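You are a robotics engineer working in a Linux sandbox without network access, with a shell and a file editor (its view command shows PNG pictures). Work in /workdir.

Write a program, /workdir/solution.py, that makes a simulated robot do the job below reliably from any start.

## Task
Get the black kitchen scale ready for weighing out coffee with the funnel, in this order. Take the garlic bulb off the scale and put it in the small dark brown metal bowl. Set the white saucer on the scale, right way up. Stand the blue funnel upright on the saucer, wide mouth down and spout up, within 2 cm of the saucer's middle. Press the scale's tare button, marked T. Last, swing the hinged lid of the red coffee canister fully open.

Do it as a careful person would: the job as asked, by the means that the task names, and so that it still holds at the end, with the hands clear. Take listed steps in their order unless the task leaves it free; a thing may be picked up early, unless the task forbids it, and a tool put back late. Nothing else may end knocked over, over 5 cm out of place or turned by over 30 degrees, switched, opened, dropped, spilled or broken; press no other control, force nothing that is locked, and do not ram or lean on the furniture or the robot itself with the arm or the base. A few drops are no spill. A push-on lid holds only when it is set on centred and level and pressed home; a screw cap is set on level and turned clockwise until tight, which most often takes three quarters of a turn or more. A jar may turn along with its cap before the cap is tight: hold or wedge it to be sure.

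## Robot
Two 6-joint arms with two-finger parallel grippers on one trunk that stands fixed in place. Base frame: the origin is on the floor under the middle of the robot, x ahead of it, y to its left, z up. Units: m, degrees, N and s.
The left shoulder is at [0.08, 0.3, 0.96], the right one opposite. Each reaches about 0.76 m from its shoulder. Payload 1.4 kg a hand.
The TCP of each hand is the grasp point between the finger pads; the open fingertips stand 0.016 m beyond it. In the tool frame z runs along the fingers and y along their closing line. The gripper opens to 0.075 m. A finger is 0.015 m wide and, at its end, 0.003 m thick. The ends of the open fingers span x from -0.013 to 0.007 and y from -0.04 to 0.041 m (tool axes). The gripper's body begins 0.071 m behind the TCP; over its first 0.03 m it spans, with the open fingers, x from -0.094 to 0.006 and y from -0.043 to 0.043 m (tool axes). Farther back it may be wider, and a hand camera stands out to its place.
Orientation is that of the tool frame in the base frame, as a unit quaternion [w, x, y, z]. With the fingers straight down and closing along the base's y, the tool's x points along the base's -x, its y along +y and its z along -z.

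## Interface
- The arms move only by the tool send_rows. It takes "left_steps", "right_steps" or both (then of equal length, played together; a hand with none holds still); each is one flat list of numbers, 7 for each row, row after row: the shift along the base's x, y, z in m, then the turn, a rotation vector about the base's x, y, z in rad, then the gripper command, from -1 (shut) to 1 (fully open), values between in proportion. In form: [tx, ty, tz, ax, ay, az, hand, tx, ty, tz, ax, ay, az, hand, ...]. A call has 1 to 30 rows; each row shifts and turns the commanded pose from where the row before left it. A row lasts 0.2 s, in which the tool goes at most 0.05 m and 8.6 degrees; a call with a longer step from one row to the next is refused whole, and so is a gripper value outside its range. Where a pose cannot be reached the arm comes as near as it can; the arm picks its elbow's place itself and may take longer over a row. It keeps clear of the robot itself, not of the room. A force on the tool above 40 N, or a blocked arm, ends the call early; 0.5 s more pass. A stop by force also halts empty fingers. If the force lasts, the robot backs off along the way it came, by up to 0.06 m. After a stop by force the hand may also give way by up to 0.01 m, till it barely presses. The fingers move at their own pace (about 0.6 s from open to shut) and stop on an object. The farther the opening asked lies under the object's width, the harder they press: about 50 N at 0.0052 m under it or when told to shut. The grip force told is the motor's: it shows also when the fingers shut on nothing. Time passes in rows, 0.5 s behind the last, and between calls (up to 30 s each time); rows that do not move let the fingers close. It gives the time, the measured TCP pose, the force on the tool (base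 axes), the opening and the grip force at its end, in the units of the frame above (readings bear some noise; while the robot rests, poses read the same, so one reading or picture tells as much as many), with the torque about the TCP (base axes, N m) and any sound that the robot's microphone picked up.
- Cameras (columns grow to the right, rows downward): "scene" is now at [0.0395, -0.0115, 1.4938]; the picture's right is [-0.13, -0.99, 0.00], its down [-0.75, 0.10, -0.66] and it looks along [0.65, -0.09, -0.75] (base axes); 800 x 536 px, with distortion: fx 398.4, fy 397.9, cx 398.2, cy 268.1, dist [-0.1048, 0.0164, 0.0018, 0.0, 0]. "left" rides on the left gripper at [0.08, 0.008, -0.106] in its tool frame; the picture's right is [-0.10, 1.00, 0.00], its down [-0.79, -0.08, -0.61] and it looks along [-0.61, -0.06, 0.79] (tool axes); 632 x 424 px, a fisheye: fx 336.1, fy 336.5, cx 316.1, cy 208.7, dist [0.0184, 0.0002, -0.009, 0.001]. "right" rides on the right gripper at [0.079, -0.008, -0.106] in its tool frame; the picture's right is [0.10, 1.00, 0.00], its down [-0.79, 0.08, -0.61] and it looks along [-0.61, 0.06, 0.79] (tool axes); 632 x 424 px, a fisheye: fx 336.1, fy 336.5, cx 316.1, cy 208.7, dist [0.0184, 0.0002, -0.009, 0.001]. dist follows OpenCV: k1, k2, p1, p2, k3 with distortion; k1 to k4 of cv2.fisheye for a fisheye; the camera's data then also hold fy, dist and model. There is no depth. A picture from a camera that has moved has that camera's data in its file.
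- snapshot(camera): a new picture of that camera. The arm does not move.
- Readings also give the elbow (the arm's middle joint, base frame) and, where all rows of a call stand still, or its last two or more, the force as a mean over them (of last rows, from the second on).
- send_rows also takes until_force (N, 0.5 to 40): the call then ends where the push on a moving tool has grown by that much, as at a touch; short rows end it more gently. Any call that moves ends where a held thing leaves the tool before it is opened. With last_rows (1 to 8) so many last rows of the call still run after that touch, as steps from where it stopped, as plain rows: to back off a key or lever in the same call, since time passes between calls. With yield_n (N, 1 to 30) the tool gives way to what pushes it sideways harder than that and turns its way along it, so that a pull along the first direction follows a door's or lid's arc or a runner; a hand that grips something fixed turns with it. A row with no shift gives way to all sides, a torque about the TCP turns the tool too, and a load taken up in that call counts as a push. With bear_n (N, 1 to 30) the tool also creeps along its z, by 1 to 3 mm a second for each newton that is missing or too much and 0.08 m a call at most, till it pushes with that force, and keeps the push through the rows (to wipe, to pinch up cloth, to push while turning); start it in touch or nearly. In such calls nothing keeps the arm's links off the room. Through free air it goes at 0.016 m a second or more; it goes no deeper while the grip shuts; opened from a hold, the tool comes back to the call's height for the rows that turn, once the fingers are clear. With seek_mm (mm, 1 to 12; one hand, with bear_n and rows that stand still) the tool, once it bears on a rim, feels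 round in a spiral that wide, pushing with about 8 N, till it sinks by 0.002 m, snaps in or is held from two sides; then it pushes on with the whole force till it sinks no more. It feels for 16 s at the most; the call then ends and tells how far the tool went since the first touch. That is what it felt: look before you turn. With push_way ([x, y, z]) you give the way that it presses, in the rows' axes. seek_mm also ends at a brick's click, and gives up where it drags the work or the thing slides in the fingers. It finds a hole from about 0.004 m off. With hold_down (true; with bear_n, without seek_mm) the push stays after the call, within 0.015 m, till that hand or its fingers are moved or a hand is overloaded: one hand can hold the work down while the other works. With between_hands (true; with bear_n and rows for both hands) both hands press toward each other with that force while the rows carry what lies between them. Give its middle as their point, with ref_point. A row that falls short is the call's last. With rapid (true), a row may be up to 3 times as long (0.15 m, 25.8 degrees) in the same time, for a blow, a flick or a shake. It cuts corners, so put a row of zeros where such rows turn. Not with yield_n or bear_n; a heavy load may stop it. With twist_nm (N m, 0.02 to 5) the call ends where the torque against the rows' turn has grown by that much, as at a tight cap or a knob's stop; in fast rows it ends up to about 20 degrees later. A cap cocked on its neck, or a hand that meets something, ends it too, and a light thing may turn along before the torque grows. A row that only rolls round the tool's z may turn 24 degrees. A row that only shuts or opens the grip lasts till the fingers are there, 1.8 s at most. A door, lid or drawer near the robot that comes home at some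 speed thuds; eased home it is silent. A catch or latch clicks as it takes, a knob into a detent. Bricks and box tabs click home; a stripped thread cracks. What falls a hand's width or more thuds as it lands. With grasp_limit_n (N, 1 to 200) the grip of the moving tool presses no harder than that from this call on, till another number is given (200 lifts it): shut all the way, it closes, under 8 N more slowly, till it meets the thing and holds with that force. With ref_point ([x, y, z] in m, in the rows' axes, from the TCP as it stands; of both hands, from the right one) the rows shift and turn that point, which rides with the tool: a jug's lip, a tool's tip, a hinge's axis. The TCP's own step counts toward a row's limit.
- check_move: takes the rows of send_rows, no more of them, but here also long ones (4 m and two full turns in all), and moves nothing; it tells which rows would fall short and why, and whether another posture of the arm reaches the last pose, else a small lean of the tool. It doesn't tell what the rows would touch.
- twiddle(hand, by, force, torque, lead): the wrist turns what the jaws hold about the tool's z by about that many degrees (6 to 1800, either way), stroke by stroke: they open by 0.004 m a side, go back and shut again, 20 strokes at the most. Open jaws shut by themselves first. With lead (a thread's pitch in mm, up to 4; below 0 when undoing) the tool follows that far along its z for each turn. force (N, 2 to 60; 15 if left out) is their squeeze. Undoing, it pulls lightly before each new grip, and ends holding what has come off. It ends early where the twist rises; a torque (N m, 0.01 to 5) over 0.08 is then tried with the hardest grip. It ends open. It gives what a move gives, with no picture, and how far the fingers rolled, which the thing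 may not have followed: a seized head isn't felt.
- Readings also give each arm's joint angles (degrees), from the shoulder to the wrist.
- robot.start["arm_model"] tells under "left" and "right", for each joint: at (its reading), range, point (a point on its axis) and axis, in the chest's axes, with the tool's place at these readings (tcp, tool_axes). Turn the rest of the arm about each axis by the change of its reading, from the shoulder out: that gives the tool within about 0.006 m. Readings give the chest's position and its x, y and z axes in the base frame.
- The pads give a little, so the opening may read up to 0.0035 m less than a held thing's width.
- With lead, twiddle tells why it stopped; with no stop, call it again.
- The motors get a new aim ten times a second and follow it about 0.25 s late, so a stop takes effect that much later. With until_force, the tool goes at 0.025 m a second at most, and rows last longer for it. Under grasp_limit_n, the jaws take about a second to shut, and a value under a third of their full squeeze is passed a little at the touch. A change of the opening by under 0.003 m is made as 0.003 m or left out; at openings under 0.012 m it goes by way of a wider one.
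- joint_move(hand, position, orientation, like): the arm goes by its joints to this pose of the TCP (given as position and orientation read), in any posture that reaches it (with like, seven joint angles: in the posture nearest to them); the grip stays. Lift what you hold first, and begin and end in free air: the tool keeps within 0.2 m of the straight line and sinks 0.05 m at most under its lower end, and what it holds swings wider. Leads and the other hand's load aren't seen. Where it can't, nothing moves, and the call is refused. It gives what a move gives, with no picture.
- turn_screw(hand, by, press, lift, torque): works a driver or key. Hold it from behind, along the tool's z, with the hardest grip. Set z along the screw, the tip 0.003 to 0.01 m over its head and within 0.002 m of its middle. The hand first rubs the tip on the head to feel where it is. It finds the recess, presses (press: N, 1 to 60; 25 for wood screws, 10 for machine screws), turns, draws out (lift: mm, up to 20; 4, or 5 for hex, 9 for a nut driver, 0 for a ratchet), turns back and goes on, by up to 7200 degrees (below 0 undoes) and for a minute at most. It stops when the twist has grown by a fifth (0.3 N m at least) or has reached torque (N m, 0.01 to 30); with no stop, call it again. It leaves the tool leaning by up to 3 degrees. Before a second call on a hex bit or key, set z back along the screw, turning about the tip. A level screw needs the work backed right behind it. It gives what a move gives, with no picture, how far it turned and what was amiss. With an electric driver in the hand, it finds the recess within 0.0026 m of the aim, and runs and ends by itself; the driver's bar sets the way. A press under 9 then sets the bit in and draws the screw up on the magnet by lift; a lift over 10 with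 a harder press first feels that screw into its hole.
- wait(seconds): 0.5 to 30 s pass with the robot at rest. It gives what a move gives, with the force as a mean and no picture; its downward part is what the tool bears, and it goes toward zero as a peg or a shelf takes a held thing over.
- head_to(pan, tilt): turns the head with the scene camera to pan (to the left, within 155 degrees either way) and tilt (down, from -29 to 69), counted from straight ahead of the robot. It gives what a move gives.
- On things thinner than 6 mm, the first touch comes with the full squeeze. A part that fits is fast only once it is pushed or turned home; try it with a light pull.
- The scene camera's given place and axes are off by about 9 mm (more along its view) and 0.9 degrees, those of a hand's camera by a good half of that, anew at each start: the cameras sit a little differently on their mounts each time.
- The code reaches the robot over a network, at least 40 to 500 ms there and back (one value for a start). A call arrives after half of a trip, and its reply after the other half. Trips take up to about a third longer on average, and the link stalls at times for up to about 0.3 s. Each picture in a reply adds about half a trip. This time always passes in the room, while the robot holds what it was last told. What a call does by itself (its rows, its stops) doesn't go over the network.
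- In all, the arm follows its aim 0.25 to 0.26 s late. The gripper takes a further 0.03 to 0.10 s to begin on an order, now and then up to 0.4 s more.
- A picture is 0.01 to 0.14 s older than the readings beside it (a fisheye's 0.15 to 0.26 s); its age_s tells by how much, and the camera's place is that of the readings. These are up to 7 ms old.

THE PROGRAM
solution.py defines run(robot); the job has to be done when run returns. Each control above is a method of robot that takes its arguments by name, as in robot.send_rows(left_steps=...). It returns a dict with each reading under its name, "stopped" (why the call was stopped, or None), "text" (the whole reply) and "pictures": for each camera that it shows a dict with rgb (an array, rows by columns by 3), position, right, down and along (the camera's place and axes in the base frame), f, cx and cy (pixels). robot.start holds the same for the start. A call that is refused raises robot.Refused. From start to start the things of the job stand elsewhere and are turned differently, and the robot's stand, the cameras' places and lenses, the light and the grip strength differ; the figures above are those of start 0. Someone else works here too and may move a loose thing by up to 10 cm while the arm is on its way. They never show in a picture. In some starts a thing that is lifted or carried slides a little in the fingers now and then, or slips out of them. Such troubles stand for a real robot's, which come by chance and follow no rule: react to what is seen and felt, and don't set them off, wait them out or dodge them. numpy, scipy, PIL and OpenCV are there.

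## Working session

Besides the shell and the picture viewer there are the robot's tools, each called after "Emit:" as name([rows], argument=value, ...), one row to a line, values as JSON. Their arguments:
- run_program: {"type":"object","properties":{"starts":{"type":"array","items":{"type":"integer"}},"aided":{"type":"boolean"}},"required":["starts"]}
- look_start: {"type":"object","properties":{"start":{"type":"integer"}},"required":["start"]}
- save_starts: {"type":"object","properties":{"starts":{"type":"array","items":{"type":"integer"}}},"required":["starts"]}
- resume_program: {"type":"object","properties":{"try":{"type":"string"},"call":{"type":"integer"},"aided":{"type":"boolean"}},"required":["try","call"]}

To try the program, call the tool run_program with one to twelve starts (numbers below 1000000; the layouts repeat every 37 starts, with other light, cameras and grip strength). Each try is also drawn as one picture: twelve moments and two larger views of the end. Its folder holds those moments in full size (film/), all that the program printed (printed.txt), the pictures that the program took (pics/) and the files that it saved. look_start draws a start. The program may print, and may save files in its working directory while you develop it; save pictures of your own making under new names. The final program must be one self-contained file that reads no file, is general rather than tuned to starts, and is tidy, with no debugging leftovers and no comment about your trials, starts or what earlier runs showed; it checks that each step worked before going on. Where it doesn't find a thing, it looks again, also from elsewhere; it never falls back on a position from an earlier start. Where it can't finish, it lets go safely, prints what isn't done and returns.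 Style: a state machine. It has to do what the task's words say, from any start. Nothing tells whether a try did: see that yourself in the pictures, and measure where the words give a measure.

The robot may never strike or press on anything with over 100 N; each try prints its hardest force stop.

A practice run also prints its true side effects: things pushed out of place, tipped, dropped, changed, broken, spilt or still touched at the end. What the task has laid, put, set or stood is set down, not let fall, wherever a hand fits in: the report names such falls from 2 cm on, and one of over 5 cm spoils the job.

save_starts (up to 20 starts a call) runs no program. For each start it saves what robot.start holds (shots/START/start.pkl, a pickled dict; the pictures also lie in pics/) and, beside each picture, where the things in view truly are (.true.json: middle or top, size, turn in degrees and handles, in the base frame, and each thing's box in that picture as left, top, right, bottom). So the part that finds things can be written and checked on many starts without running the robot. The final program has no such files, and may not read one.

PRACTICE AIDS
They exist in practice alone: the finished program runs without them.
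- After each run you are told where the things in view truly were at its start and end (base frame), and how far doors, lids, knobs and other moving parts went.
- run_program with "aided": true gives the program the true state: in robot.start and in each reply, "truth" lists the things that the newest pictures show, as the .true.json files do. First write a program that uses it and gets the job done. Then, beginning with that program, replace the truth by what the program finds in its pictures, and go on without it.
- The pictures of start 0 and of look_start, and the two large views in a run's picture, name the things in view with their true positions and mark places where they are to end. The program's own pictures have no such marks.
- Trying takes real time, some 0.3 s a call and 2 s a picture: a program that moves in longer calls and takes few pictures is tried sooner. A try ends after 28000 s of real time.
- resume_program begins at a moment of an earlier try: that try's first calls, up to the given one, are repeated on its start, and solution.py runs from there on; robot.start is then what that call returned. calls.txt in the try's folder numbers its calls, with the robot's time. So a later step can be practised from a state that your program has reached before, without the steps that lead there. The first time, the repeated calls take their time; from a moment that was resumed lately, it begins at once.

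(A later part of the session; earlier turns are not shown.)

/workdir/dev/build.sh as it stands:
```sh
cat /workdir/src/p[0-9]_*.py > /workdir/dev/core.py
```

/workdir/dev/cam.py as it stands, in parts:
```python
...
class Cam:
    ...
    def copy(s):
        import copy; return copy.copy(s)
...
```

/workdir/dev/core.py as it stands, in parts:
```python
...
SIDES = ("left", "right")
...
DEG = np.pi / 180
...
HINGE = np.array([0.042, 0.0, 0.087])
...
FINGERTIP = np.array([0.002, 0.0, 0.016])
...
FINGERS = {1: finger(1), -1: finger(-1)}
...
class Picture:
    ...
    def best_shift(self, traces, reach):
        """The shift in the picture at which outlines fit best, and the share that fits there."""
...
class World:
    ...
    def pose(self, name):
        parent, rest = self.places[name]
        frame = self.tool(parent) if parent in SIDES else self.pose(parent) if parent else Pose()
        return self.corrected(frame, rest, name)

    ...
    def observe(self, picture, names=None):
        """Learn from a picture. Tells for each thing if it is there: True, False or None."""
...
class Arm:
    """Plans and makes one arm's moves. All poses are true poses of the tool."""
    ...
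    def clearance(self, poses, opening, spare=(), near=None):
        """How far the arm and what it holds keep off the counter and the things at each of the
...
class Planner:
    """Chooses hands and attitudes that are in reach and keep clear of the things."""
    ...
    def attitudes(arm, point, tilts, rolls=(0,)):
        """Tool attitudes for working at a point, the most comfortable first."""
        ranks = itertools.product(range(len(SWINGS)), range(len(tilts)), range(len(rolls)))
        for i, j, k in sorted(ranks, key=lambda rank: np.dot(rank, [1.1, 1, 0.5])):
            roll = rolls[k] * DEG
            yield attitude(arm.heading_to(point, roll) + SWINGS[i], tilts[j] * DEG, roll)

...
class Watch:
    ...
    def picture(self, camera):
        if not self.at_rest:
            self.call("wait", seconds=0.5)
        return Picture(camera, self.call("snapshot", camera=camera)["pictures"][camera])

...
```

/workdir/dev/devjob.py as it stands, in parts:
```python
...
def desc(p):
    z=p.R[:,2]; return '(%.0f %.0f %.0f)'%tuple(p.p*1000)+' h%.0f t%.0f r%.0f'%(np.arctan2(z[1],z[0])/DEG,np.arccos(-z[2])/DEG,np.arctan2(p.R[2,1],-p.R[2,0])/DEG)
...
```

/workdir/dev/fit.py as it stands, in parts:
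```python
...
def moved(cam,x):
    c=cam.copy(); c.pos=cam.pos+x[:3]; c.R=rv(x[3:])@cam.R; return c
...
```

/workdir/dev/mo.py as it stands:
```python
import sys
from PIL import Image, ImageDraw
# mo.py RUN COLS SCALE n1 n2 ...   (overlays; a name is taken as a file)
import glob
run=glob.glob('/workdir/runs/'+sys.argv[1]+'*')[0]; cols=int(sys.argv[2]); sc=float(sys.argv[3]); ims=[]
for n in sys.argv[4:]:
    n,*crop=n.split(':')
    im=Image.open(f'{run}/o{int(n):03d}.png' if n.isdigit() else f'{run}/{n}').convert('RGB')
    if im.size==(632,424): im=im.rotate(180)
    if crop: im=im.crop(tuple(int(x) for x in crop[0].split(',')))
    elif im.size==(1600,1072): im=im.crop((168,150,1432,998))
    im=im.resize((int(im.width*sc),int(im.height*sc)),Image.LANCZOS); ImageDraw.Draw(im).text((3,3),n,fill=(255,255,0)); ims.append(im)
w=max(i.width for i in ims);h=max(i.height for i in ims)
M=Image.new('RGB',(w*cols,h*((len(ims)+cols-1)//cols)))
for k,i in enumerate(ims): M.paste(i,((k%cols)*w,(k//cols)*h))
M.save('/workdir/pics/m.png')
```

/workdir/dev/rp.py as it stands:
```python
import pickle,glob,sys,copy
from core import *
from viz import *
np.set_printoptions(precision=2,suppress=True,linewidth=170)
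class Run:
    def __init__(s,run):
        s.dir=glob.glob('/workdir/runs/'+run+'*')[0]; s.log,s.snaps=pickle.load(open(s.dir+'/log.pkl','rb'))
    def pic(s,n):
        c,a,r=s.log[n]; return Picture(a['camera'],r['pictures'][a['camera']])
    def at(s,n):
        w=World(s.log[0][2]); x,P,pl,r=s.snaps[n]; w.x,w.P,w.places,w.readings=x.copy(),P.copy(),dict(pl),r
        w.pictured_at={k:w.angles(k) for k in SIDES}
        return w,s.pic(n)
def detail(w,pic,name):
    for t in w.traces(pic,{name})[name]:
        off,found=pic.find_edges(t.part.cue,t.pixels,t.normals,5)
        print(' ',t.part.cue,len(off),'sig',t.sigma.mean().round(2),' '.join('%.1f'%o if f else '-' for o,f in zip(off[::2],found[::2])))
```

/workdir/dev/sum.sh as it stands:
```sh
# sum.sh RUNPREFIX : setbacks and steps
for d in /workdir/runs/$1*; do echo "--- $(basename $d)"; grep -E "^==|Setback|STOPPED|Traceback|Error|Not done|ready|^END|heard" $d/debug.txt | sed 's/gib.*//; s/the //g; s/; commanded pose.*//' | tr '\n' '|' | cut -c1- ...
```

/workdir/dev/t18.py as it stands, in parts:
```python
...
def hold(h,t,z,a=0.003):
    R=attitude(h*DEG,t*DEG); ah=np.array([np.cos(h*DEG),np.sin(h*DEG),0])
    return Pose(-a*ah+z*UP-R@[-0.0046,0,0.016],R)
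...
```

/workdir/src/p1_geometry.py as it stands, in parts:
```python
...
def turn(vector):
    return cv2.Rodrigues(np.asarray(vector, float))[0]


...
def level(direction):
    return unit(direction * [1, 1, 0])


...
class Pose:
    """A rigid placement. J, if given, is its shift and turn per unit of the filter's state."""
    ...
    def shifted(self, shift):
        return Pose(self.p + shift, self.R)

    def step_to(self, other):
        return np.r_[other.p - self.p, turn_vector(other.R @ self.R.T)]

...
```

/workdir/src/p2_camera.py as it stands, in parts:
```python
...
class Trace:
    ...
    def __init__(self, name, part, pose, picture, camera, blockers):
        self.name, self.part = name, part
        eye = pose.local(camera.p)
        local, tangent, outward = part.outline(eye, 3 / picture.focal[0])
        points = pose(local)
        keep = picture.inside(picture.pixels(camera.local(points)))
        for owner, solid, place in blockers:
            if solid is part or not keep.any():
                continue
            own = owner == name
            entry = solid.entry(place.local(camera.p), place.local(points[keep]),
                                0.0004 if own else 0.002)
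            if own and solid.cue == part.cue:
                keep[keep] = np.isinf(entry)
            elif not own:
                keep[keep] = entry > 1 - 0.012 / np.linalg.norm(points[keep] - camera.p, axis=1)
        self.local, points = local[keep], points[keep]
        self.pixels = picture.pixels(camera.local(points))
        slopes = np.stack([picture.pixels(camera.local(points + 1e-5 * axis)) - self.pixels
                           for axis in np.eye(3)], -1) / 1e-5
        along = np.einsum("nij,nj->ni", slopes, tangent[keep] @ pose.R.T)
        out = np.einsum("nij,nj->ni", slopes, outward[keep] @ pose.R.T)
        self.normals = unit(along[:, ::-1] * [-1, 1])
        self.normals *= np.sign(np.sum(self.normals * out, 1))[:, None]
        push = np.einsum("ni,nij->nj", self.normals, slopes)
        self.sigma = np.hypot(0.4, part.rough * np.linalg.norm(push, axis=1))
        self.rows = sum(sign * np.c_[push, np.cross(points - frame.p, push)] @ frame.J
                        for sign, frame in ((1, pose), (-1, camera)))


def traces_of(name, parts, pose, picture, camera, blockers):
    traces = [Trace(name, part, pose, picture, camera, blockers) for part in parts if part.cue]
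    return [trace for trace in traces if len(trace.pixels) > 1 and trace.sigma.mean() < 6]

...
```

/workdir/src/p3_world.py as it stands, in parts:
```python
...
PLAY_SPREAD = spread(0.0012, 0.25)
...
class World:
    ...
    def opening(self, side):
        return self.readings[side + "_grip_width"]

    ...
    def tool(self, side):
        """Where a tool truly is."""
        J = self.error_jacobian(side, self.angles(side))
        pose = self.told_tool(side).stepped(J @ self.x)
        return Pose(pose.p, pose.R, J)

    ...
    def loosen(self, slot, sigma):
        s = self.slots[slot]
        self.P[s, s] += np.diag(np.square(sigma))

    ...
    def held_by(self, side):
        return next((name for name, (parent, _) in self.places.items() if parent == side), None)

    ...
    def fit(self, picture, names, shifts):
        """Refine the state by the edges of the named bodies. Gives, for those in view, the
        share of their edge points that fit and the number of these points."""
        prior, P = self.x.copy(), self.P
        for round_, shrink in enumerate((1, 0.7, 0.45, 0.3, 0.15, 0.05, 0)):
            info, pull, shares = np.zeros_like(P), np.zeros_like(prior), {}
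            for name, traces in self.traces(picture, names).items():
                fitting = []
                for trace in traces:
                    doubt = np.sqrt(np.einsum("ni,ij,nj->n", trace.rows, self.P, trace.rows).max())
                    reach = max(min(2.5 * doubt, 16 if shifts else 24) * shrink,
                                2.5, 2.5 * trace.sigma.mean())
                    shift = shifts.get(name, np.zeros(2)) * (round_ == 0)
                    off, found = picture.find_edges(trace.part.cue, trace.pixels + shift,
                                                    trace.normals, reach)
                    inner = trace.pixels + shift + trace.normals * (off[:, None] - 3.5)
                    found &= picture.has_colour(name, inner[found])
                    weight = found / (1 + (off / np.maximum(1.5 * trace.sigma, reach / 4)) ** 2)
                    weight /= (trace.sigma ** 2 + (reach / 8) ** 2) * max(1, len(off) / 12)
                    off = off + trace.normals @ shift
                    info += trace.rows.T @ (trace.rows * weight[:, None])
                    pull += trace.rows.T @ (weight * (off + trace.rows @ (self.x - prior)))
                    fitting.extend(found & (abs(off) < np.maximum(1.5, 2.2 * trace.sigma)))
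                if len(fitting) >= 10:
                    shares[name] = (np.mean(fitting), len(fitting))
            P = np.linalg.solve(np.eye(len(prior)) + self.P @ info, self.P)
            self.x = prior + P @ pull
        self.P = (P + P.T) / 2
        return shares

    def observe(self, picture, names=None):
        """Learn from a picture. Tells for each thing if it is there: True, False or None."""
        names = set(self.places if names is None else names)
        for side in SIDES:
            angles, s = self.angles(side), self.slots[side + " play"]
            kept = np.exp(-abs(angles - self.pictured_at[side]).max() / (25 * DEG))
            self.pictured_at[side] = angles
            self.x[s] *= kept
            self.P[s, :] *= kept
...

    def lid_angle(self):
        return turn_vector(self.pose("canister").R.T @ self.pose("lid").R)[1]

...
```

Emit:
run_program(starts=[0,2,7], aided=true)

```text
start 0: the program ran to its end; ended at 672 s after 491 calls; force stops 0; side effects: none; picture: runs/023_start0/film.png
truly, at the start (base frame, m): garlic middle [0.637, 0.076, 0.936], turned -56.0 degrees; copper bowl middle [0.524, -0.221, 0.93], turned 85.0 degrees; saucer middle [0.51, 0.262, 0.911], turned -78.0 degrees; kitchen scale pan top [0.648, 0.05, 0.918], turned -90.0 degrees; funnel middle [0.729, -0.134, 0.962], turned -90.0 degrees; kitchen scale tare button middle [0.544, -0.005, 0.919], slid to -0.0 (shut 0.0, open 0.002); coffee canister lid middle [0.708, 0.25, 0.989], turned to -0.0 degrees (shut 0.0, open 105.0); silicone pot grip middle [0.4, -0.492, 1.051], turned -90.0 degrees; silicone pot grip middle [0.4, -0.575, 1.051], turned -90.0 degrees; oven function knob middle [0.441, -0.527, 1.18], turned to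 0.0 degrees (shut 0.0, open 120.0); printed tea towel middle [0.4, -0.682, 0.968], its own corners [[0.39, -0.624, 0.824], [0.395, -0.733, 0.823], [0.403, -0.736, 0.862], [0.409, -0.625, 0.859]], 6% lying open; coffee canister middle [0.71, 0.25, 0.942], turned -90.0 degrees; kitchen scale middle [0.63, 0.05, 0.909], turned -90.0 degrees; matches box middle [0.73, -0.29, 0.915], turned -90.0 degrees; oven door middle [0.458, -0.697, 0.888], turned to -0.0 degrees (shut 0.0, open 88.0); front right gas knob middle [0.61, 0.6, 0.919], turned to 0.0 degrees (shut 0.0, open 180.0)
truly, at the end (base frame, m): garlic middle [0.526, -0.221, 0.924], turned -92.0 degrees; copper bowl middle [0.523, -0.22, 0.93], turned 81.0 degrees; saucer middle [0.648, 0.047, 0.929], turned -94.0 degrees; funnel middle [0.651, 0.037, 1.001], turned -75.0 degrees; kitchen scale tare button middle [0.544, -0.005, 0.919], slid to -0.0 (shut 0.0, open 0.002); coffee canister lid middle [0.759, 0.246, 1.03], turned to 105.0 degrees (shut 0.0, open 105.0); silicone pot grip middle [0.4, -0.492, 1.051], turned -90.0 degrees; silicone pot grip middle [0.4, -0.575, 1.051], turned -90.0 degrees; oven function knob middle [0.441, -0.527, 1.18], turned to 0.0 degrees (shut 0.0, open 120.0); printed tea towel middle [0.4, -0.682, 0.968], its own corners [[0.39, -0.624, 0.824], [0.395, -0.733, 0.823], [0.403, -0.736, 0.862], [0.409, -0.625, 0.859]], 6% lying open
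truly, parts that move: kitchen scale tare button slides from 0 (shut) to 2 (open) mm: -0 at the start, -0 to 1.7 on the way, -0 at the end; coffee canister lid turns from 0 (shut) to 105 (open) degrees: -0 at the start, -0 to 105 on the way, 105 at the end; oven function knob turns from 0 (shut) to 120 (open) degrees: 0 at the start, 0 to 0 on the way, 0 at the end; oven door turns from 0 (shut) to 88 (open) degrees: -0 at the start, -0 to -0 on the way, -0 at the end; front right gas knob turns from 0 (shut) to 180 (open) degrees: 0 at the start, 0 to 0 on the way, 0 at the end; utensil unit top drawer slides from 0 (shut) to 430 (open) mm: 0 at the start, 0 to 0 on the way, 0 at the end; back right gas knob turns from 0 (shut) to 180 (open) degrees: 0 at the start, 0 to 0 on the way, 0 at the end; kettle whistle turns from 0 (shut) to 70 (open) degrees: -0 at the start, -0 to -0 on the way, -0 at the end

start 2: the program ran to its end; ended at 544 s after 395 calls; force stops 0; side effects: none; picture: runs/023_start2/film.png
truly, at the start (base frame, m): garlic middle [0.632, 0.006, 0.936], turned -103.0 degrees; copper bowl middle [0.453, -0.265, 0.93], turned -108.0 degrees; saucer middle [0.46, 0.276, 0.911], turned -4.0 degrees; kitchen scale pan top [0.598, 0.0, 0.918], turned -90.0 degrees; funnel middle [0.629, -0.199, 0.962], turned -90.0 degrees; kitchen scale tare button middle [0.494, -0.055, 0.919], slid to -0.0 (shut 0.0, open 0.002); coffee canister lid middle [0.658, 0.2, 0.989], turned to -0.0 degrees (shut 0.0, open 105.0); front right gas knob middle [0.56, 0.55, 0.919], turned to 0.0 degrees (shut 0.0, open 180.0); coffee canister middle [0.66, 0.2, 0.942], turned -90.0 degrees; matches box middle [0.68, -0.34, 0.915], turned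 -90.0 degrees; utensil unit top drawer middle [0.644, -0.215, 0.719], slid to 0.0 (shut 0.0, open 0.43); back right gas knob middle [0.56, 0.613, 0.919], turned to 0.0 degrees (shut 0.0, open 180.0); kitchen scale middle [0.58, 0.0, 0.909], turned -90.0 degrees
truly, at the end (base frame, m): garlic middle [0.446, -0.268, 0.924], turned -145.0 degrees; copper bowl middle [0.452, -0.265, 0.93], turned -107.0 degrees; saucer middle [0.597, -0.002, 0.929], turned -21.0 degrees; funnel middle [0.6, -0.01, 1.001], turned -72.0 degrees; kitchen scale tare button middle [0.494, -0.055, 0.919], slid to -0.0 (shut 0.0, open 0.002); coffee canister lid middle [0.712, 0.2, 1.03], turned to 105.0 degrees (shut 0.0, open 105.0); silicone pot grip middle [0.35, -0.542, 1.051], turned -90.0 degrees; oven function knob middle [0.391, -0.577, 1.18], turned to 0.0 degrees (shut 0.0, open 120.0); silicone pot grip middle [0.35, -0.626, 1.051], turned -90.0 degrees; front right gas knob middle [0.56, 0.55, 0.919], turned to 0.0 degrees (shut 0.0, open 180.0); strainer middle [0.6, -0.423, 1.291], turned -90.0 degrees; coffee canister middle [0.658, 0.2, 0.942], turned -90.0 degrees; printed tea towel middle [0.35, -0.732, 0.968], its own corners [[0.34, -0.674, 0.824], [0.345, -0.783, 0.823], [0.353, -0.786, 0.862], [0.359, -0.675, 0.859]], 6% lying open
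truly, parts that move: kitchen scale tare button slides from 0 (shut) to 2 (open) mm: -0 at the start, -0 to -0 on the way, -0 at the end; coffee canister lid turns from 0 (shut) to 105 (open) degrees: -0 at the start, -0 to 105 on the way, 105 at the end; front right gas knob turns from 0 (shut) to 180 (open) degrees: 0 at the start, 0 to 0 on the way, 0 at the end; utensil unit top drawer slides from 0 (shut) to 430 (open) mm: 0 at the start, 0 to 0 on the way, 0 at the end; back right gas knob turns from 0 (shut) to 180 (open) degrees: 0 at the start, 0 to 0 on the way, 0 at the end; oven function knob turns from 0 (shut) to 120 (open) degrees: 0 at the start, 0 to 0 on the way, 0 at the end; utensil unit second drawer slides from 0 (shut) to 430 (open) mm: 0 at the start, 0 to 0 on the way, 0 at the end; back middle gas knob turns from 0 (shut) to 180 (open) degrees: 0 at the start, 0 to 0 on the way, 0 at the end

start 7: the program ran to its end; ended at 500 s after 333 calls; force stops 0; side effects: none; picture: runs/023_start7/film.png
truly, at the start (base frame, m): garlic middle [0.493, 0.042, 0.936], turned 162.0 degrees; copper bowl middle [0.369, -0.187, 0.93], turned -42.0 degrees; saucer middle [0.371, 0.219, 0.911], turned 108.0 degrees; kitchen scale pan top [0.498, 0.0, 0.918], turned -90.0 degrees; funnel middle [0.574, -0.219, 0.962], turned -90.0 degrees; kitchen scale tare button middle [0.394, -0.055, 0.919], slid to -0.0 (shut 0.0, open 0.002); coffee canister lid middle [0.558, 0.2, 0.989], turned to -0.0 degrees (shut 0.0, open 105.0); matches box middle [0.58, -0.34, 0.915], turned -90.0 degrees; strainer middle [0.5, -0.423, 1.291], turned -90.0 degrees; wooden spoon middle [0.747, -0.198, 1.05], turned -162.0 degrees; coffee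 canister middle [0.56, 0.2, 0.942], turned -90.0 degrees; tea strainer middle [0.67, -0.434, 1.279], turned -90.0 degrees; kitchen scale middle [0.48, 0.0, 0.909], turned -90.0 degrees; spoon crock middle [0.795, -0.2, 0.975], turned -90.0 degrees; utensil unit top drawer middle [0.544, -0.215, 0.719], slid to 0.0 (shut 0.0, open 0.43); wooden spoon middle [0.801, -0.273, 1.089], turned -147.0 degrees
truly, at the end (base frame, m): garlic middle [0.364, -0.188, 0.924], turned 135.0 degrees; copper bowl middle [0.369, -0.189, 0.93], turned -46.0 degrees; saucer middle [0.5, -0.002, 0.929], turned 92.0 degrees; kitchen scale pan top [0.498, 0.0, 0.918], turned -90.0 degrees; funnel middle [0.505, -0.012, 1.0], turned -70.0 degrees; kitchen scale tare button middle [0.394, -0.055, 0.919], slid to -0.0 (shut 0.0, open 0.002); coffee canister lid middle [0.558, 0.199, 1.005], turned to 22.1 degrees (shut 0.0, open 105.0); silicone pot grip middle [0.25, -0.542, 1.051], turned -90.0 degrees; silicone pot grip middle [0.25, -0.626, 1.051], turned -90.0 degrees; coffee canister middle [0.557, 0.199, 0.942], turned -88.0 degrees; strainer middle [0.5, -0.423, 1.291], turned -90.0 degrees; front right gas knob middle [0.46, 0.55, 0.919], turned to 0.0 degrees (shut 0.0, open 180.0); matches box middle [0.58, -0.34, 0.915], turned -90.0 degrees; kitchen scale middle [0.48, 0.0, 0.909], turned -90.0 degrees; back right gas knob middle [0.46, 0.612, 0.919], turned to 0.0 degrees (shut 0.0, open 180.0); printed tea towel middle [0.25, -0.732, 0.968], its own corners [[0.24, -0.674, 0.824], [0.245, -0.783, 0.823], [0.253, -0.786, 0.862], [0.259, -0.675, 0.859]], 6% lying open
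truly, parts that move: kitchen scale tare button slides from 0 (shut) to 2 (open) mm: -0 at the start, -0 to 2 on the way, -0 at the end; coffee canister lid turns from 0 (shut) to 105 (open) degrees: -0 at the start, -0 to 23.5 on the way, 22.1 at the end; utensil unit top drawer slides from 0 (shut) to 430 (open) mm: 0 at the start, 0 to 0 on the way, 0 at the end; front right gas knob turns from 0 (shut) to 180 (open) degrees: 0 at the start, 0 to 0 on the way, 0 at the end; back right gas knob turns from 0 (shut) to 180 (open) degrees: 0 at the start, 0 to 0 on the way, 0 at the end; oven function knob turns from 0 (shut) to 120 (open) degrees: 0 at the start, 0 to 0 on the way, 0 at the end; kettle whistle turns from 0 (shut) to 70 (open) degrees: -0 at the start, -0 to -0 on the way, -0 at the end
```

```bash
cd /workdir && sh dev/sum.sh 023
```

```text
--- 023_start0
== garlic in bowl |== garlic in bowl |== saucer on scale |== funnel on saucer |== scale tared | #211 heard click|== lid's catch undone |== lid's catch undone |Setback: left arm has no free way.|== lid's catch undone |== lid's catch undone |Setback: left arm has no free way.|== lid's catch undone |== lid's catch undone |== canister back in its place |== lid fully open |The scale is ready and canister is open.|END 491 671.7|

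--- 023_start2
== garlic in bowl |Setback: garlic is not where it was.|== garlic in bowl |== saucer on scale |Setback: saucer is not where it was.|== saucer on scale |== funnel on saucer |Setback: funnel cannot be set down.|== scale tared | #191 heard click|== lid's catch undone | #220 STOPPED stopped in row 12 (left hand): held thing left tool|Setback: left arm was stopped: stopped in row 12 (left hand): held thing left tool|== lid's catch undone |== lid's catch undone |== canister back in its place |== lid fully open |The scale is ready and canister is open.|END 395 543.5|

--- 023_start7
== garlic in bowl |== saucer on scale |== funnel on saucer |Setback: funnel is not where it was.|== funnel on saucer |== scale tared | #167 heard click|== lid's catch undone |== lid's catch undone |== canister back in its place |== lid fully open |Setback: left arm has no free way.|== lid fully open |Setback: left arm has no free way.|== lid fully open |Setback: left arm has no free way.|== lid fully open |Setback: left arm has no free way.|== lid fully open |Setback: left arm has no free way.|== lid fully open |Setback: left arm has no free way.|Not done: lid fully open.|END 333 500.2|
```

```bash
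cd /workdir && f=runs/023_start2/debug.txt; grep -n "Setback" $f; for p in "garlic is not" "saucer is not" "cannot be set" ; do echo "......"; grep -B9 -A6 "$p" $f | cut -c1-135; done; echo ....; grep -B6 -A6 "heard click" $f | cut -c1-135;  echo ....; grep -B6 -A10 "STOPPED" $f | cut -c1-135
```

```text
15:Setback: the garlic is not where it was.
65:Setback: the saucer is not where it was.
128:Setback: the funnel cannot be set down.
188:Setback: the left arm was stopped: stopped in row 12 (left hand): the held thing left the tool; the commanded pose is now the measured one.
......
 #5 search saucer True 1.4s  sau+(-12 3 -0)
 #5 search funnel True 0.6s  fun+(-7 6 0)
 #5 search bowl True 0.4s  bow+(-4 2 -0)
 #5 search garlic True 0.3s  gar+(-5 6 0)
== the garlic in the bowl gib False zero False
 #6 look right  canX scaX sauX(-11 4 -0) funX(-7 6 0) bowX(-4 2 -0) FF
 #7 t18 r -> (572 -19 986) h29 t50 r-0 via1 err [-1. -2.  3.] 1.0deg lead [ 1.  2. -3.] w75.1
 #9 look right  can+(2 2 -0)y0/0 sca+(0 0 0) sau+(-2 -2 0) fun+(1 1 -0) garX(3 0 0) FF
 #10 look scene  can+(1 2 -0)y1/0 sca+(0 0 0) sau+(-2 -0 0) lid+0/-0 
Setback: the garlic is not where it was.
 #11 t26 r -> (230 -300 1050) h0 t22 r0 via1 err [ 2. -0.  1.] 0.5deg lead [-2. -0. -1.] w75.1
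 #14 look scene  can+ sca+ sau+(-2 -0 0) fun+(1 1 0) bow+(3 -2 -0) gar+(4 1 0) lid+0/-0 
== the garlic in the bowl gib False zero False
 #15 look right  can+ sca+ sau+(-2 -0 0) fun+(2 0 -0) bow+(2 -2 1) FF
 #16 t34 r -> (577 -17 989) h29 t47 r-0 via1 err [ 0. -4.  7.] 1.3deg lead [-0.  4. -7.] w75.1
 #18 look right  can+(0 2 -0)y1/0 sca+(0 0 0) sau+(-3 -1 1) fun+(2 0 -1) gar+(4 1 -0) lid+0/-0 FF
......
 #61 look right  can+ sca+(0 0 0) fun+(3 0 -1) bow+(3 -1 1) lid+0/-0 
 #62 t92 r -> (230 -300 1050) h0 t22 r0 via2 err [ 2. -2. -0.] 0.5deg lead [-2.  2.  0.] w57.2
 #63 grip 0.0751 0.0 0.0751 0.0
 #66 look scene  can+ sca+ sau+(-2 -0 1) fun+(3 0 -1) bow+(3 -2 1) lid+0/-0 
== the saucer on the scale gib True zero True
 #67 look left  can+ sca+ sau+(-2 -0 1) fun+(2 0 -1) bow+(3 -1 1) lid+0/-0 FF
 #68 t102 l -> (330 301 959) h-9 t53 r90 via1 err [-0. -1.  2.] 0.3deg lead [ 0.  1. -2.] w30.2
 #70 look left  can+(-0 1 -0)y1/0 sca+(0 0 0) sauX(-58 46 0) fun+(2 0 -0) lid+0/-0 
 #71 look scene  can+(-0 1 -0)y1/0 sca+(0 0 0) sauX(-58 46 0) fun+(2 0 -0) bow+(3 -2 1) lid+0/-0 
Setback: the saucer is not where it was.
 #72 t110 l -> (230 300 1050) h0 t22 r0 via1 err [-1. -1. -2.] 0.6deg lead [1. 0. 2.] w30.2
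 #73 grip 0.0751 0.2 0.0751 0.1
 #76 look scene  can+(-0 1 -0)y1/0 sca+ sauX(-58 46 0) fun+(2 0 -0) bow+(2 -2 1) lid+0/-0 
 #76 search saucer True 1.4s  sau+(-0 0 -0)
== the saucer on the scale gib True zero True
 #77 look left  can+(-0 1 -0)y1/0 sca+ sau+(-0 0 -0) fun+(2 0 -0) bow+(2 -2 1) lid+0/-0 FF
......
 #139 t197 r -> (621 -184 998) h12 t50 r0  err [-1. -0. -4.] 0.5deg lead [0. 1. 7.] w50.0
 #140 t198 r -> (621 -184 998) h12 t50 r0  err [-1.  0. -1.] 0.3deg lead [1. 1. 8.] w50.0
 #141 grip 0.0748 0.1 0.0167 12.9
 #143 look right  can+ sau+(1 0 -1) fun+(3 1 0) 
 #144 t204 r -> (620 -184 1029) h12 t50 r1  err [-2.  0.  6.] 0.5deg lead [ 3.  1. -0.] w16.7
 #146 look right  can+ sau+(1 0 -1) fun+(3 1 1) lid+0/-0 
 #147 t210 r -> (588 2 1054) h30 t49 r0 via1 err [ 3. -3.  4.] 1.0deg lead [-1.  4. -4.] w16.5
 #149 look right  can+(-1 1 -0)y1/0 sau+(1 0 -1) fun+(1 -0 3)L2/2 lid+0/-0 
 #150 look right  can+(-1 1 -0)y1/0 sau+(1 0 -1) fun+(2 -0 2)L0/2 lid+0/-0 
Setback: the funnel cannot be set down.
 #151 t216 r -> (620 -184 1029) h12 t50 r1 via1 err [-1.  4. -6.] 1.2deg lead [ 1. -0. 12.] w16.5
 #154 look scene  can+ sca+(0 0 -0) sau+(1 0 -1) fun+(1 -1 1) bow+(2 -2 1) lid+0/-0 
 #155 look right  can+ sau+(1 0 -1) fun+(1 -0 2) lid+0/-0 
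 #156 t224 r -> (588 1 1054) h30 t50 r1 via1 err [ 1. -4. 14.] 2.3deg lead [-0.  5. -3.] w16.5
 #158 look right  can+(-1 1 -0)y1/0 fun+(5 2 3)L3/2 lid+0/-0 
 #159 look scene  can+(-1 1 -0)y1/0 sca+(0 0 -0) sau+(1 0 -1) fun+(3 2 2)L3/2 lid+0/-0 
....
 #184 t260 r -> (488 -49 953) h30 t25 r0  err [ 1. -0. -5.] 0.6deg lead [-0.  4.  3.] w0.0
 #185 t261 r -> (488 -49 953) h30 t25 r0  err [ 1. -0. -5.] 0.6deg lead [-1.  4.  8.] w0.0
 #186 t262 r -> (488 -49 953) h30 t25 r0  err [-0. -0. -1.] 0.3deg lead [-1.  4.  9.] w0.0
 #188 look right  can+(-0 1 -0)y1/0 sca+(0 0 -0) sauX(2 -0 -1) fun+(0 -3 4)L2/2 
 #189 t265 r -> (488 -49 941) h30 t25 r0  err [-1. -0.  2.] 0.2deg lead [-0.  4.  7.] w0.0
 #190 t266 r -> (488 -49 941) h30 t25 r0  err [-0.  0.  0.] 0.5deg lead [1. 3. 7.] w0.0
 #191 heard click
 #191 t267 r -> (488 -49 931) h30 t25 r0  err [-1.  0.  7.] 0.4deg lead [ 1.  3. -0.] w0.0
 #192 t269 r -> (487 -48 985) h31 t25 r0  err [-1. -2.  1.] 0.6deg lead [ 1.  2. -1.] w0.0
 #193 t273 r -> (230 -300 1050) h0 t22 r0 via1 err [ 3. -3. -0.] 0.5deg lead [-2.  4.  0.] w0.0
 #194 grip 0.0748 0.1 0.0751 0.0
 #197 look scene  can+(-0 1 -0)y1/0 sca+ sau+(2 -0 -1) fun+(0 -3 3)L2/2 bow+(2 -2 1) lid+0/-0 
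== the lid's catch undone gib True zero True
....
 #213 t296 l -> (618 193 953) h22 t58 r0  err [-2.  0. -4.] 0.8deg lead [1. 2. 2.] w74.8
 #214 t297 l -> (618 193 953) h22 t58 r0  err [ 0.  0. -1.] 0.1deg lead [1. 1. 3.] w74.8
 #215 t300 l -> (641 203 950) h22 t58 r0  err [-2. -4.  6.] 0.7deg lead [ 3.  5. -3.] w74.8
 #216 grip 0.074 5.8 0.0751 0.1
 #217 grip 0.0737 34.0 0.0751 0.0
 #219 look left  can+(-1 2 -0)y-0/0 lid+0/0 FF
 #220 STOPPED stopped in row 12 (left hand): the held thing left the tool; the commanded pose is now the measured one
 #220 t309 l -> (464 177 964) h-28 t59 r0 via1 err [55. 12.  0.] 15.3deg lead [0. 0. 0.] w21.9
Setback: the left arm was stopped: stopped in row 12 (left hand): the held thing left the tool; the commanded pose is now the measured 
 #222 look left  can+(-36 1 8)L2/0y-34/-10 sca+(0 0 -0) fun+(-0 -3 4)L2/2 
 #223 t312 l -> (517 187 952) h-11 t60 r2  err [ 4. -1.  9.] 1.3deg lead [-3.  1. -9.] w21.6
 #224 t313 l -> (517 187 952) h-11 t60 r2  err [ 4. -2.  8.] 2.2deg lead [ -7.   3. -17.] w21.6
 #225 t314 l -> (517 187 952) h-11 t60 r2  err [ 4. -2.  8.] 2.0deg lead [-11.   4. -24.] w21.6
 #226 grip 0.0751 0.1 0.0751 0.0
 #227 t318 l -> (437 203 952) h-11 t58 r3  err [ 2. -1. -1.] 0.3deg lead [-2.  1.  1.] w75.1
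 #229 look left  can+(-2 -0 -1)y-10/-11 scaX(0 0 -0) fun+(-0 -3 4)L2/2 lid+0/-0 FF
 #230 t323 l -> (230 300 1050) h0 t22 r0 via1 err [ 1. -1. -1.] 0.2deg lead [-1.  1.  1.] w75.1
```

```bash
cd /workdir && f=runs/023_start0/debug.txt; grep -m1 -B14 -A9 "no free way" $f | cut -c1-135; cat > dev/t24.py <<'EOF'
from rp import *
from devjob import desc
def world(run,n):
    R=Run(run); m=max(k for k in R.snaps if k<=n); w,pic=R.at(m); arms={s:Arm(s,w,None) for s in SIDES}
    return w,arms,Planner(w,arms)
if __name__=='__main__':
  w,arms,P=world('023_start7',333); arm=arms['left']; arm.opening=0
  def under_lid(R, angle):
    point = HINGE + turn([0, angle, 0]) @ [-0.068, 0.0, -0.006]
    return Pose(w.pose("canister")(point) - R @ FINGERTIP, R)
  for R in list(P.attitudes(arm, w.pose("lid").p, (85, 80, 75, 70), (90, -90)))[:12]:
    p=under_lid(R,18*DEG); q=p.shifted(-.09*level(R[:,2]))
    print(desc(p),arm.clearance([p,under_lid(R,110*DEG)],0,['canister']),arm.clearance([q],0))
EOF
cd dev; python3 t24.py
```

```text
 #254 t348 r -> (498 146 958) h56 t63 r0 via1 err [-2. -6. -0.] 0.8deg lead [2. 6. 0.] w74.6
 #256 look right  can+(-2 -0 -1)y-57/-59 sca+(0 0 -0) fun+(1 -3 3)L3/3 lid+0/-0 FF
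 #257 t351 r -> (509 161 955) h56 t63 r0  err [2. 2. 3.] 1.0deg lead [ 1.  4. -2.] w74.6
 #258 t352 r -> (509 161 955) h56 t63 r0  err [1. 1. 1.] 0.2deg lead [-0.  2. -4.] w74.6
 #259 t353 r -> (509 161 955) h56 t63 r0  err [ 1. -0. -1.] 0.1deg lead [-1.  3. -3.] w74.6
 #261 look right  can+(-2 -1 -1)y-58/-59 sca+(0 0 -0) fun+(1 -3 3)L3/3 lid+0/-0 FF
 #262 t356 r -> (531 191 951) h55 t63 r0  err [-1. -1.  0.] 0.8deg lead [ 1.  2. -3.] w74.6
 #264 look right  can+(-2 -1 -1)y-57/-59 sca+(0 0 -0) lid+0/-0 FF
 #265 t359 r -> (531 192 951) h55 t63 r0  err [-0.  0.  0.] 0.2deg lead [ 1.  2. -4.] w74.6
 #266 t362 r -> (546 212 948) h55 t63 r0  err [ 0. -2.  2.] 0.2deg lead [ 1.  4. -5.] w74.6
 #267 grip 0.075 0.0 0.0739 5.4
 #268 grip 0.075 0.1 0.0738 38.7
 #270 look right  can+(-2 -0 -1)y-59/-57 sca+(0 0 -0) lid+0/0 FF
 #271 look left  can+(-1 -0 -1)y-71/-57 sca+(0 0 -0) bow+(3 -3 1) lid+0/0 FF
Setback: the left arm has no free way.
 #272 grip 0.075 0.0 0.075 0.0
 #273 t372 r -> (503 151 958) h55 t63 r0  err [ -3.  -0. -11.] 1.7deg lead [ 3.  0. 11.] w75.0
 #274 grip 0.075 0.0 0.075 0.0
 #275 t378 r -> (230 -300 1050) h0 t22 r0 via1 err [-1. -1. -4.] 0.7deg lead [1. 1. 4.] w75.0
 #278 look scene  can+(-0 -0 -1)y-71/-60 sca+ sau+(1 1 -1) fun+(1 -3 3)L3/3 bow+(3 -3 1) lid+0/-0 
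== the lid's catch undone gib True zero True
 #279 look left  can+(-1 -0 -1)y-71/-60 sca+ bow+(3 -3 1) lid+0/-0 FF
 #280 t385 l -> (492 297 961) h-49 t58 r0 via1 err [-2. -1.  1.] 0.8deg lead [ 1.  2. -1.] w75.0
 #282 look left  can+(-1 -0 -1)y-60/-60 sca+(0 0 -0) fun+(1 -3 3)L3/3 bow+(3 -3 0) lid+0/-0 FF
(504 209 1003) h-14 t85 r90 [0.  0.1] None
(504 210 1003) h-5 t85 r-90 [0.1 0.1] None
(504 209 1004) h-14 t80 r90 [0.1 0.1] [0.]
(504 206 1003) h-4 t85 r90 [0.  0.1] [0.1]
(505 210 1004) h-5 t80 r-90 [0.1 0.1] [0.1]
(504 208 1003) h5 t85 r-90 [0.1 0.1] None
(505 209 1006) h-14 t75 r90 [0.1 0.1] [0.]
(504 206 1004) h-4 t80 r90 [0.  0.1] [0.1]
(505 212 1003) h-24 t85 r90 [0.1 0.1] None
(505 210 1006) h-5 t75 r-90 [0.1 0.1] [0.1]
(504 208 1004) h5 t80 r-90 [0.1 0.1] [0.1]
(505 213 1003) h-15 t85 r-90 [0.1 0.1] [0.]
```

```bash
cd /workdir && f=runs/023_start7/debug.txt; grep -m1 -B6 -A6 "funnel is not" $f | cut -c1-135; for r in 0 7; do grep -m1 -A4 "== the garlic" runs/023_start$r/debug.txt | cut -c1-135; done;  cd dev && python3 mo.py 023_start2 2 0.55 6 9
```

```text
 #99 look scene  can+(-2 1 -0)y0/0 sca+(0 0 -0) sau+(0 -0 -1) fun+(2 1 -0) bow+(2 -1 0) lid+0/-0 
== the funnel on the saucer gib True zero False
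 #100 look right  can+(-2 1 -0)y0/0 sca+(0 0 -0) sau+(0 -0 -1) fun+(2 1 -0) bowX(3 -1 0) lid+0/-0 FF
 #101 t156 r -> (513 -214 1051) h11 t45 r0 via1 err [-5. -3.  0.] 0.8deg lead [ 5.  3. -0.] w49.7
 #103 look right  can+ sau+(0 0 -1) funX(56 -42 -0) lid+0/-0 
 #104 look scene  can+ sca+(0 0 -0) sau+(0 -0 -1) funX(55 -42 -0) bow+(2 -1 0) lid+0/-0 
Setback: the funnel is not where it was.
 #105 t163 r -> (230 -300 1050) h0 t22 r0 via1 err [4. 2. 1.] 0.6deg lead [-4. -2. -1.] w49.7
 #106 grip 0.0749 0.1 0.0746 0.0
 #109 look scene  can+(-2 1 -0)y0/0 sca+(0 0 -0) sau+(0 -0 -1) funX(55 -42 -0) bow+(2 -1 0) lid+0/-0 
 #109 search funnel True 0.7s  fun+(1 0 1)
== the funnel on the saucer gib True zero False
 #110 look right  can+(-2 1 -0)y1/0 sca+(0 0 -0) sau+(0 -0 -1) fun+(2 -0 -1) bowX(2 -1 1) lid+0/-0 xF
== the garlic in the bowl gib False zero False
 #6 look left  can+ sca+ sau+(10 5 -0) fun+(11 4 0) bow+(13 2 0) lid+0/-0 FF
 #7 t18 l -> (596 102 989) h-20 t47 r0 via1 err [0. 4. 6.] 1.0deg lead [-0. -5. -6.] w75.0
 #9 look left  can+(-1 1 -0)y-0/0 sca+(0 0 -0) fun+(0 -0 0) bow+(1 -2 0) gar+(3 1 0) lid+0/-0 FF
 #10 t22 l -> (611 96 972) h-20 t47 r0  err [-2. -2.  0.] 1.0deg lead [ 2. -3. -6.] w75.0
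== the garlic in the bowl gib False zero False
 #8 look right  can+(4 2 1)y0/0 sca+(0 0 -0) sau+(0 -1 -0) fun+(1 0 -1) bowX(2 -1 -0) gar+(2 -1 0) lid+0/-0 FF
 #9 t20 r -> (455 15 1004) h39 t30 r-0 via1 err [ 2. -3.  3.] 0.6deg lead [-1.  3. -3.] w74.9
 #11 look right  can+(5 2 0)y1/0 sca+(0 0 -0) sau+(1 -0 0) fun+(1 0 -1) gar+(3 -1 0) lid+0/-0 FF
 #12 t24 r -> (464 23 983) h39 t30 r-0  err [-3.  0. -1.] 0.7deg lead [ 1.  3. -2.] w74.9
```

View /workdir/pics/m.png

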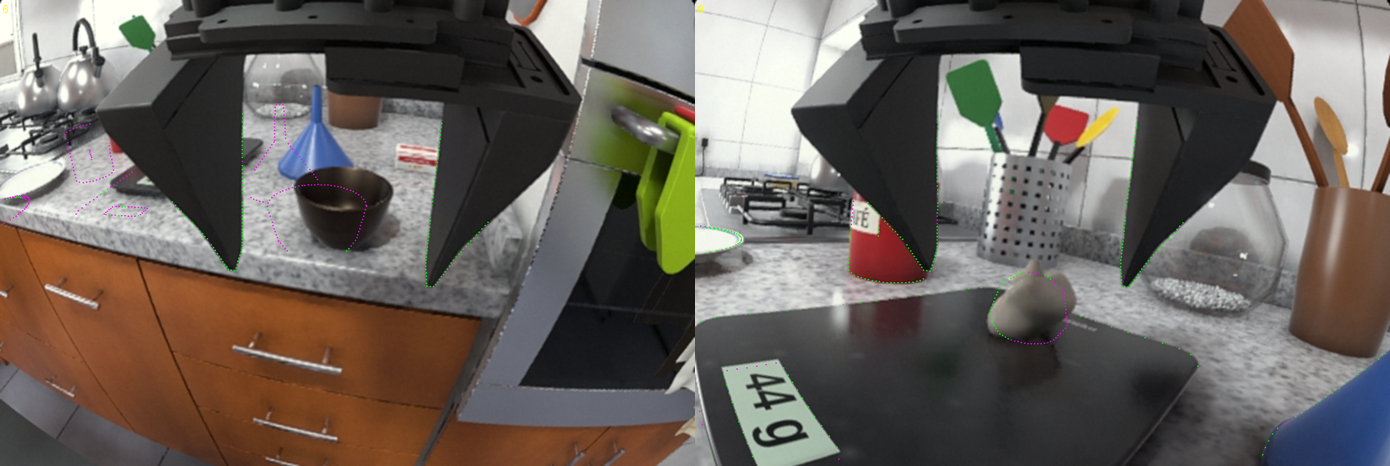

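```bash
cd /workdir/dev && cat > t25.py <<'EOF'
from rp import *
def before(R,n):
    m=max(k for k in R.snaps if k<n); w,_=R.at(m); w.readings=R.snaps[n][3]; return w,R.pic(n)
if __name__=='__main__':
  R=Run('023_start2'); w,pic=before(R,6)
  names=set(w.places)|{'right finger 1','right finger -1'}
  for name,traces in w.traces(pic,names).items():
    if not traces: continue
    doubt=max(np.einsum("ni,ij,nj->n", t.rows, w.P, t.rows).max() for t in traces)**.5
    print(name,sum(len(t.pixels) for t in traces),'doubt %.0f'%doubt,*pic.best_shift(traces,int(min(3*doubt,60))))
  f=w.fit
  def fit(p,n,s):
    r=f(p,n,s); print({k:(round(float(v[0]),2),v[1]) for k,v in r.items()}); return r
  w.fit=fit; print(w.observe(pic))
EOF
python3 t25.py
```

```text
canister 55 doubt 28 [-32  -2] 0.32644123
scale 53 doubt 31 [30 58] 0.36713472
saucer 46 doubt 28 [ 2 60] 0.7698104
funnel 48 doubt 32 [-28  18] 0.9669755
bowl 67 doubt 34 [-16  16] 0.8372317
right finger 1 68 doubt 10 [15 -1] 0.9715251
right finger -1 68 doubt 10 [13  1] 0.9999477
{'scale': (0.12, 17), 'saucer': (0.37, 57), 'funnel': (0.39, 67), 'bowl': (0.67, 69), 'right finger 1': (0.99, 69), 'right finger -1': (1.0, 69)}
{'saucer': (0.5, 48), 'funnel': (0.37, 70), 'bowl': (0.65, 68), 'right finger 1': (0.99, 68), 'right finger -1': (1.0, 69)}
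{'canister': (0.0, 15), 'saucer': (0.6, 43), 'bowl': (0.0, 67), 'right finger 1': (0.99, 68), 'right finger -1': (1.0, 69)}
{'saucer': (0.5, 44), 'bowl': (0.64, 72), 'right finger 1': (0.99, 68), 'right finger -1': (1.0, 69)}
{'canister': None, 'scale': None, 'saucer': True, 'funnel': False, 'bowl': True, 'garlic': None, 'right finger 1': True, 'right finger -1': True}
```

```bash
cd /workdir && python3 - <<'EOF'
p='src/p3_world.py'; s=open(p).read()
i=s.index("    def observe("); j=s.index("    def lid_angle(")
s=s[:i]+'''    def shifts(self, picture, names):
        """For the bodies whose place in the picture is vague: where they fit, the best first."""
        found = []
        for name, traces in self.traces(picture, names).items():
            doubt = max((trace.doubt(self.P) for trace in traces), default=0)
            if doubt > 6 and sum(len(trace.pixels) for trace in traces) >= 20:
                shift, fit = picture.best_shift(traces, int(min(3 * doubt, 70)))
                found.append((fit, name, shift))
        return {name: shift for fit, name, shift in sorted(found, reverse=True) if fit > 0.45}

    def check(self, picture, names):
        """Fit the bodies together, leaving out one after another those that are not there."""
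        names, shifts = set(names), self.shifts(picture, names)
        before, verdict = (self.x.copy(), self.P), {}
        while names:
            shares = self.fit(picture, names, shifts)
            worst = min(shares, key=shares.get, default=None)
            if worst is not None and shares[worst][0] >= 0.5:
                return {**verdict, **dict.fromkeys(shares, True)}
            self.x, self.P = before[0].copy(), before[1]
            if worst is None:
                break
            names.remove(worst)
            if shares[worst][1] >= 18:
                verdict[worst] = False
        return verdict

    def renew_play(self):
        """The joints' play is a new one once an arm has moved."""
        for side in SIDES:
            angles, s = self.angles(side), self.slots[side + " play"]
            kept = np.exp(-abs(angles - self.pictured_at[side]).max() / (25 * DEG))
            self.pictured_at[side] = angles
            self.x[s] *= kept
            self.P[s, :] *= kept
            self.P[:, s] *= kept
            self.loosen(side + " play", PLAY_SPREAD * np.sqrt(1 - kept ** 2))

    def observe(self, picture, names=None):
        """Learn from a picture. Tells for each thing if it is there: True, False or None.

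        While the camera's pose is vague, the clearest things are tried in turn as a first hold.
        """
        names, side = set(self.places if names is None else names), picture.camera
        self.renew_play()
        if side in SIDES and self.opening(side) > 0.06 and not self.held_by(side):
            self.check(picture, {f"{side} finger {sign}" for sign in FINGERS})
        before, outcomes = (self.x, self.P), []
        for first in [{name} for name in self.shifts(picture, names)][:3] or [set()]:
            self.x, self.P = before[0].copy(), before[1].copy()
            verdict = {**self.check(picture, first), **self.check(picture, names - first)}
            outcomes.append((verdict, self.x, self.P))
            if all(verdict.values()):
                break
        verdict, self.x, self.P = max(outcomes, key=lambda outcome: sum(outcome[0].values()))
        return {name: verdict.get(name) for name in self.places}

'''+s[j:]
s=s.replace('''                    doubt = np.sqrt(np.einsum("ni,ij,nj->n", trace.rows, self.P, trace.rows).max())
                    reach = max(min(2.5 * doubt, 16 if shifts else 24) * shrink,
''','''                    reach = max(min(2.5 * trace.doubt(self.P), 16 if shifts else 24) * shrink,
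''')
open(p,'w').write(s)
p='src/p2_camera.py'; s=open(p).read()
s=s.replace('''                        for sign, frame in ((1, pose), (-1, camera)))
''','''                        for sign, frame in ((1, pose), (-1, camera)))

    def doubt(self, covariance):
        """How far, in pixels, the outline may lie from where it is expected."""
        return np.sqrt(np.sum((self.rows @ covariance) * self.rows, 1).max())
''')
open(p,'w').write(s)
EOF
sh dev/build.sh; cd dev; cat > t26.py <<'EOF'
from t25 import *
import time,glob,os,sys
def first_looks(R):
    seen=set()
    for n in sorted(R.snaps):
        c,a,r=R.log[n]
        if c=='snapshot' and a['camera']!='scene' and a['camera'] not in seen: seen.add(a['camera']); yield n
for d in sorted(glob.glob('../runs/0[12]*')):
    if not os.path.exists(d+'/log.pkl') or 'log.pkl' not in os.listdir(d): continue
    try: R=Run(os.path.basename(d)); R.snaps[0] if 0 in R.snaps else None
    except Exception: continue
    if not os.path.exists(d+'/states.pkl') or os.path.basename(d)[:3]=='022': continue
    for n in first_looks(R):
        w,pic=before(R,n); t=time.time(); v=w.observe(pic)
        wl,_=R.at(max(k for k in R.snaps if k<n+40 and R.log[k][0]=='snapshot')); wl.readings=w.readings
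        e=w.tool(pic.camera).step_to(wl.tool(pic.camera))
        print(os.path.basename(d),n,pic.camera,' '.join(k[:3]+'?+X'[0 if x is None else 1 if x else 2] for k,x in v.items()),(e[:3]*1000).round(),(e[3:]/DEG).round(1),'%.1fs'%(time.time()-t))
EOF
python3 t26.py
```

```text
023_start0 6 left can+ sca+ sau+ fun+ bow+ gar? [-4.  0.  1.] [ 0.5 -0.2 -0.1] 0.4s
023_start0 56 right can+ sca+ sau+ fun? bow+ gar+ lid+ [2. 0. 0.] [ 0.1 -0.1  0.1] 0.4s
023_start2 6 right can? sca+ sau+ fun+ bow+ gar? [-4.  0.  1.] [-0.3 -0.1  0. ] 0.4s
023_start2 67 left can+ sca+ sau+ fun+ bow+ lid+ [-1.  1. -1.] [ 0.1  0.1 -0.1] 0.4s
023_start7 8 right can+ sca+ sau+ fun+ bowX gar+ [ 3. -2. -3.] [ 0.  -0.2  0.8] 1.1s
023_start7 57 left can+ sca+ sau+ fun+ bow+ lid+ [-1.  0. -1.] [ 0.1  0.1 -0.1] 0.4s
```

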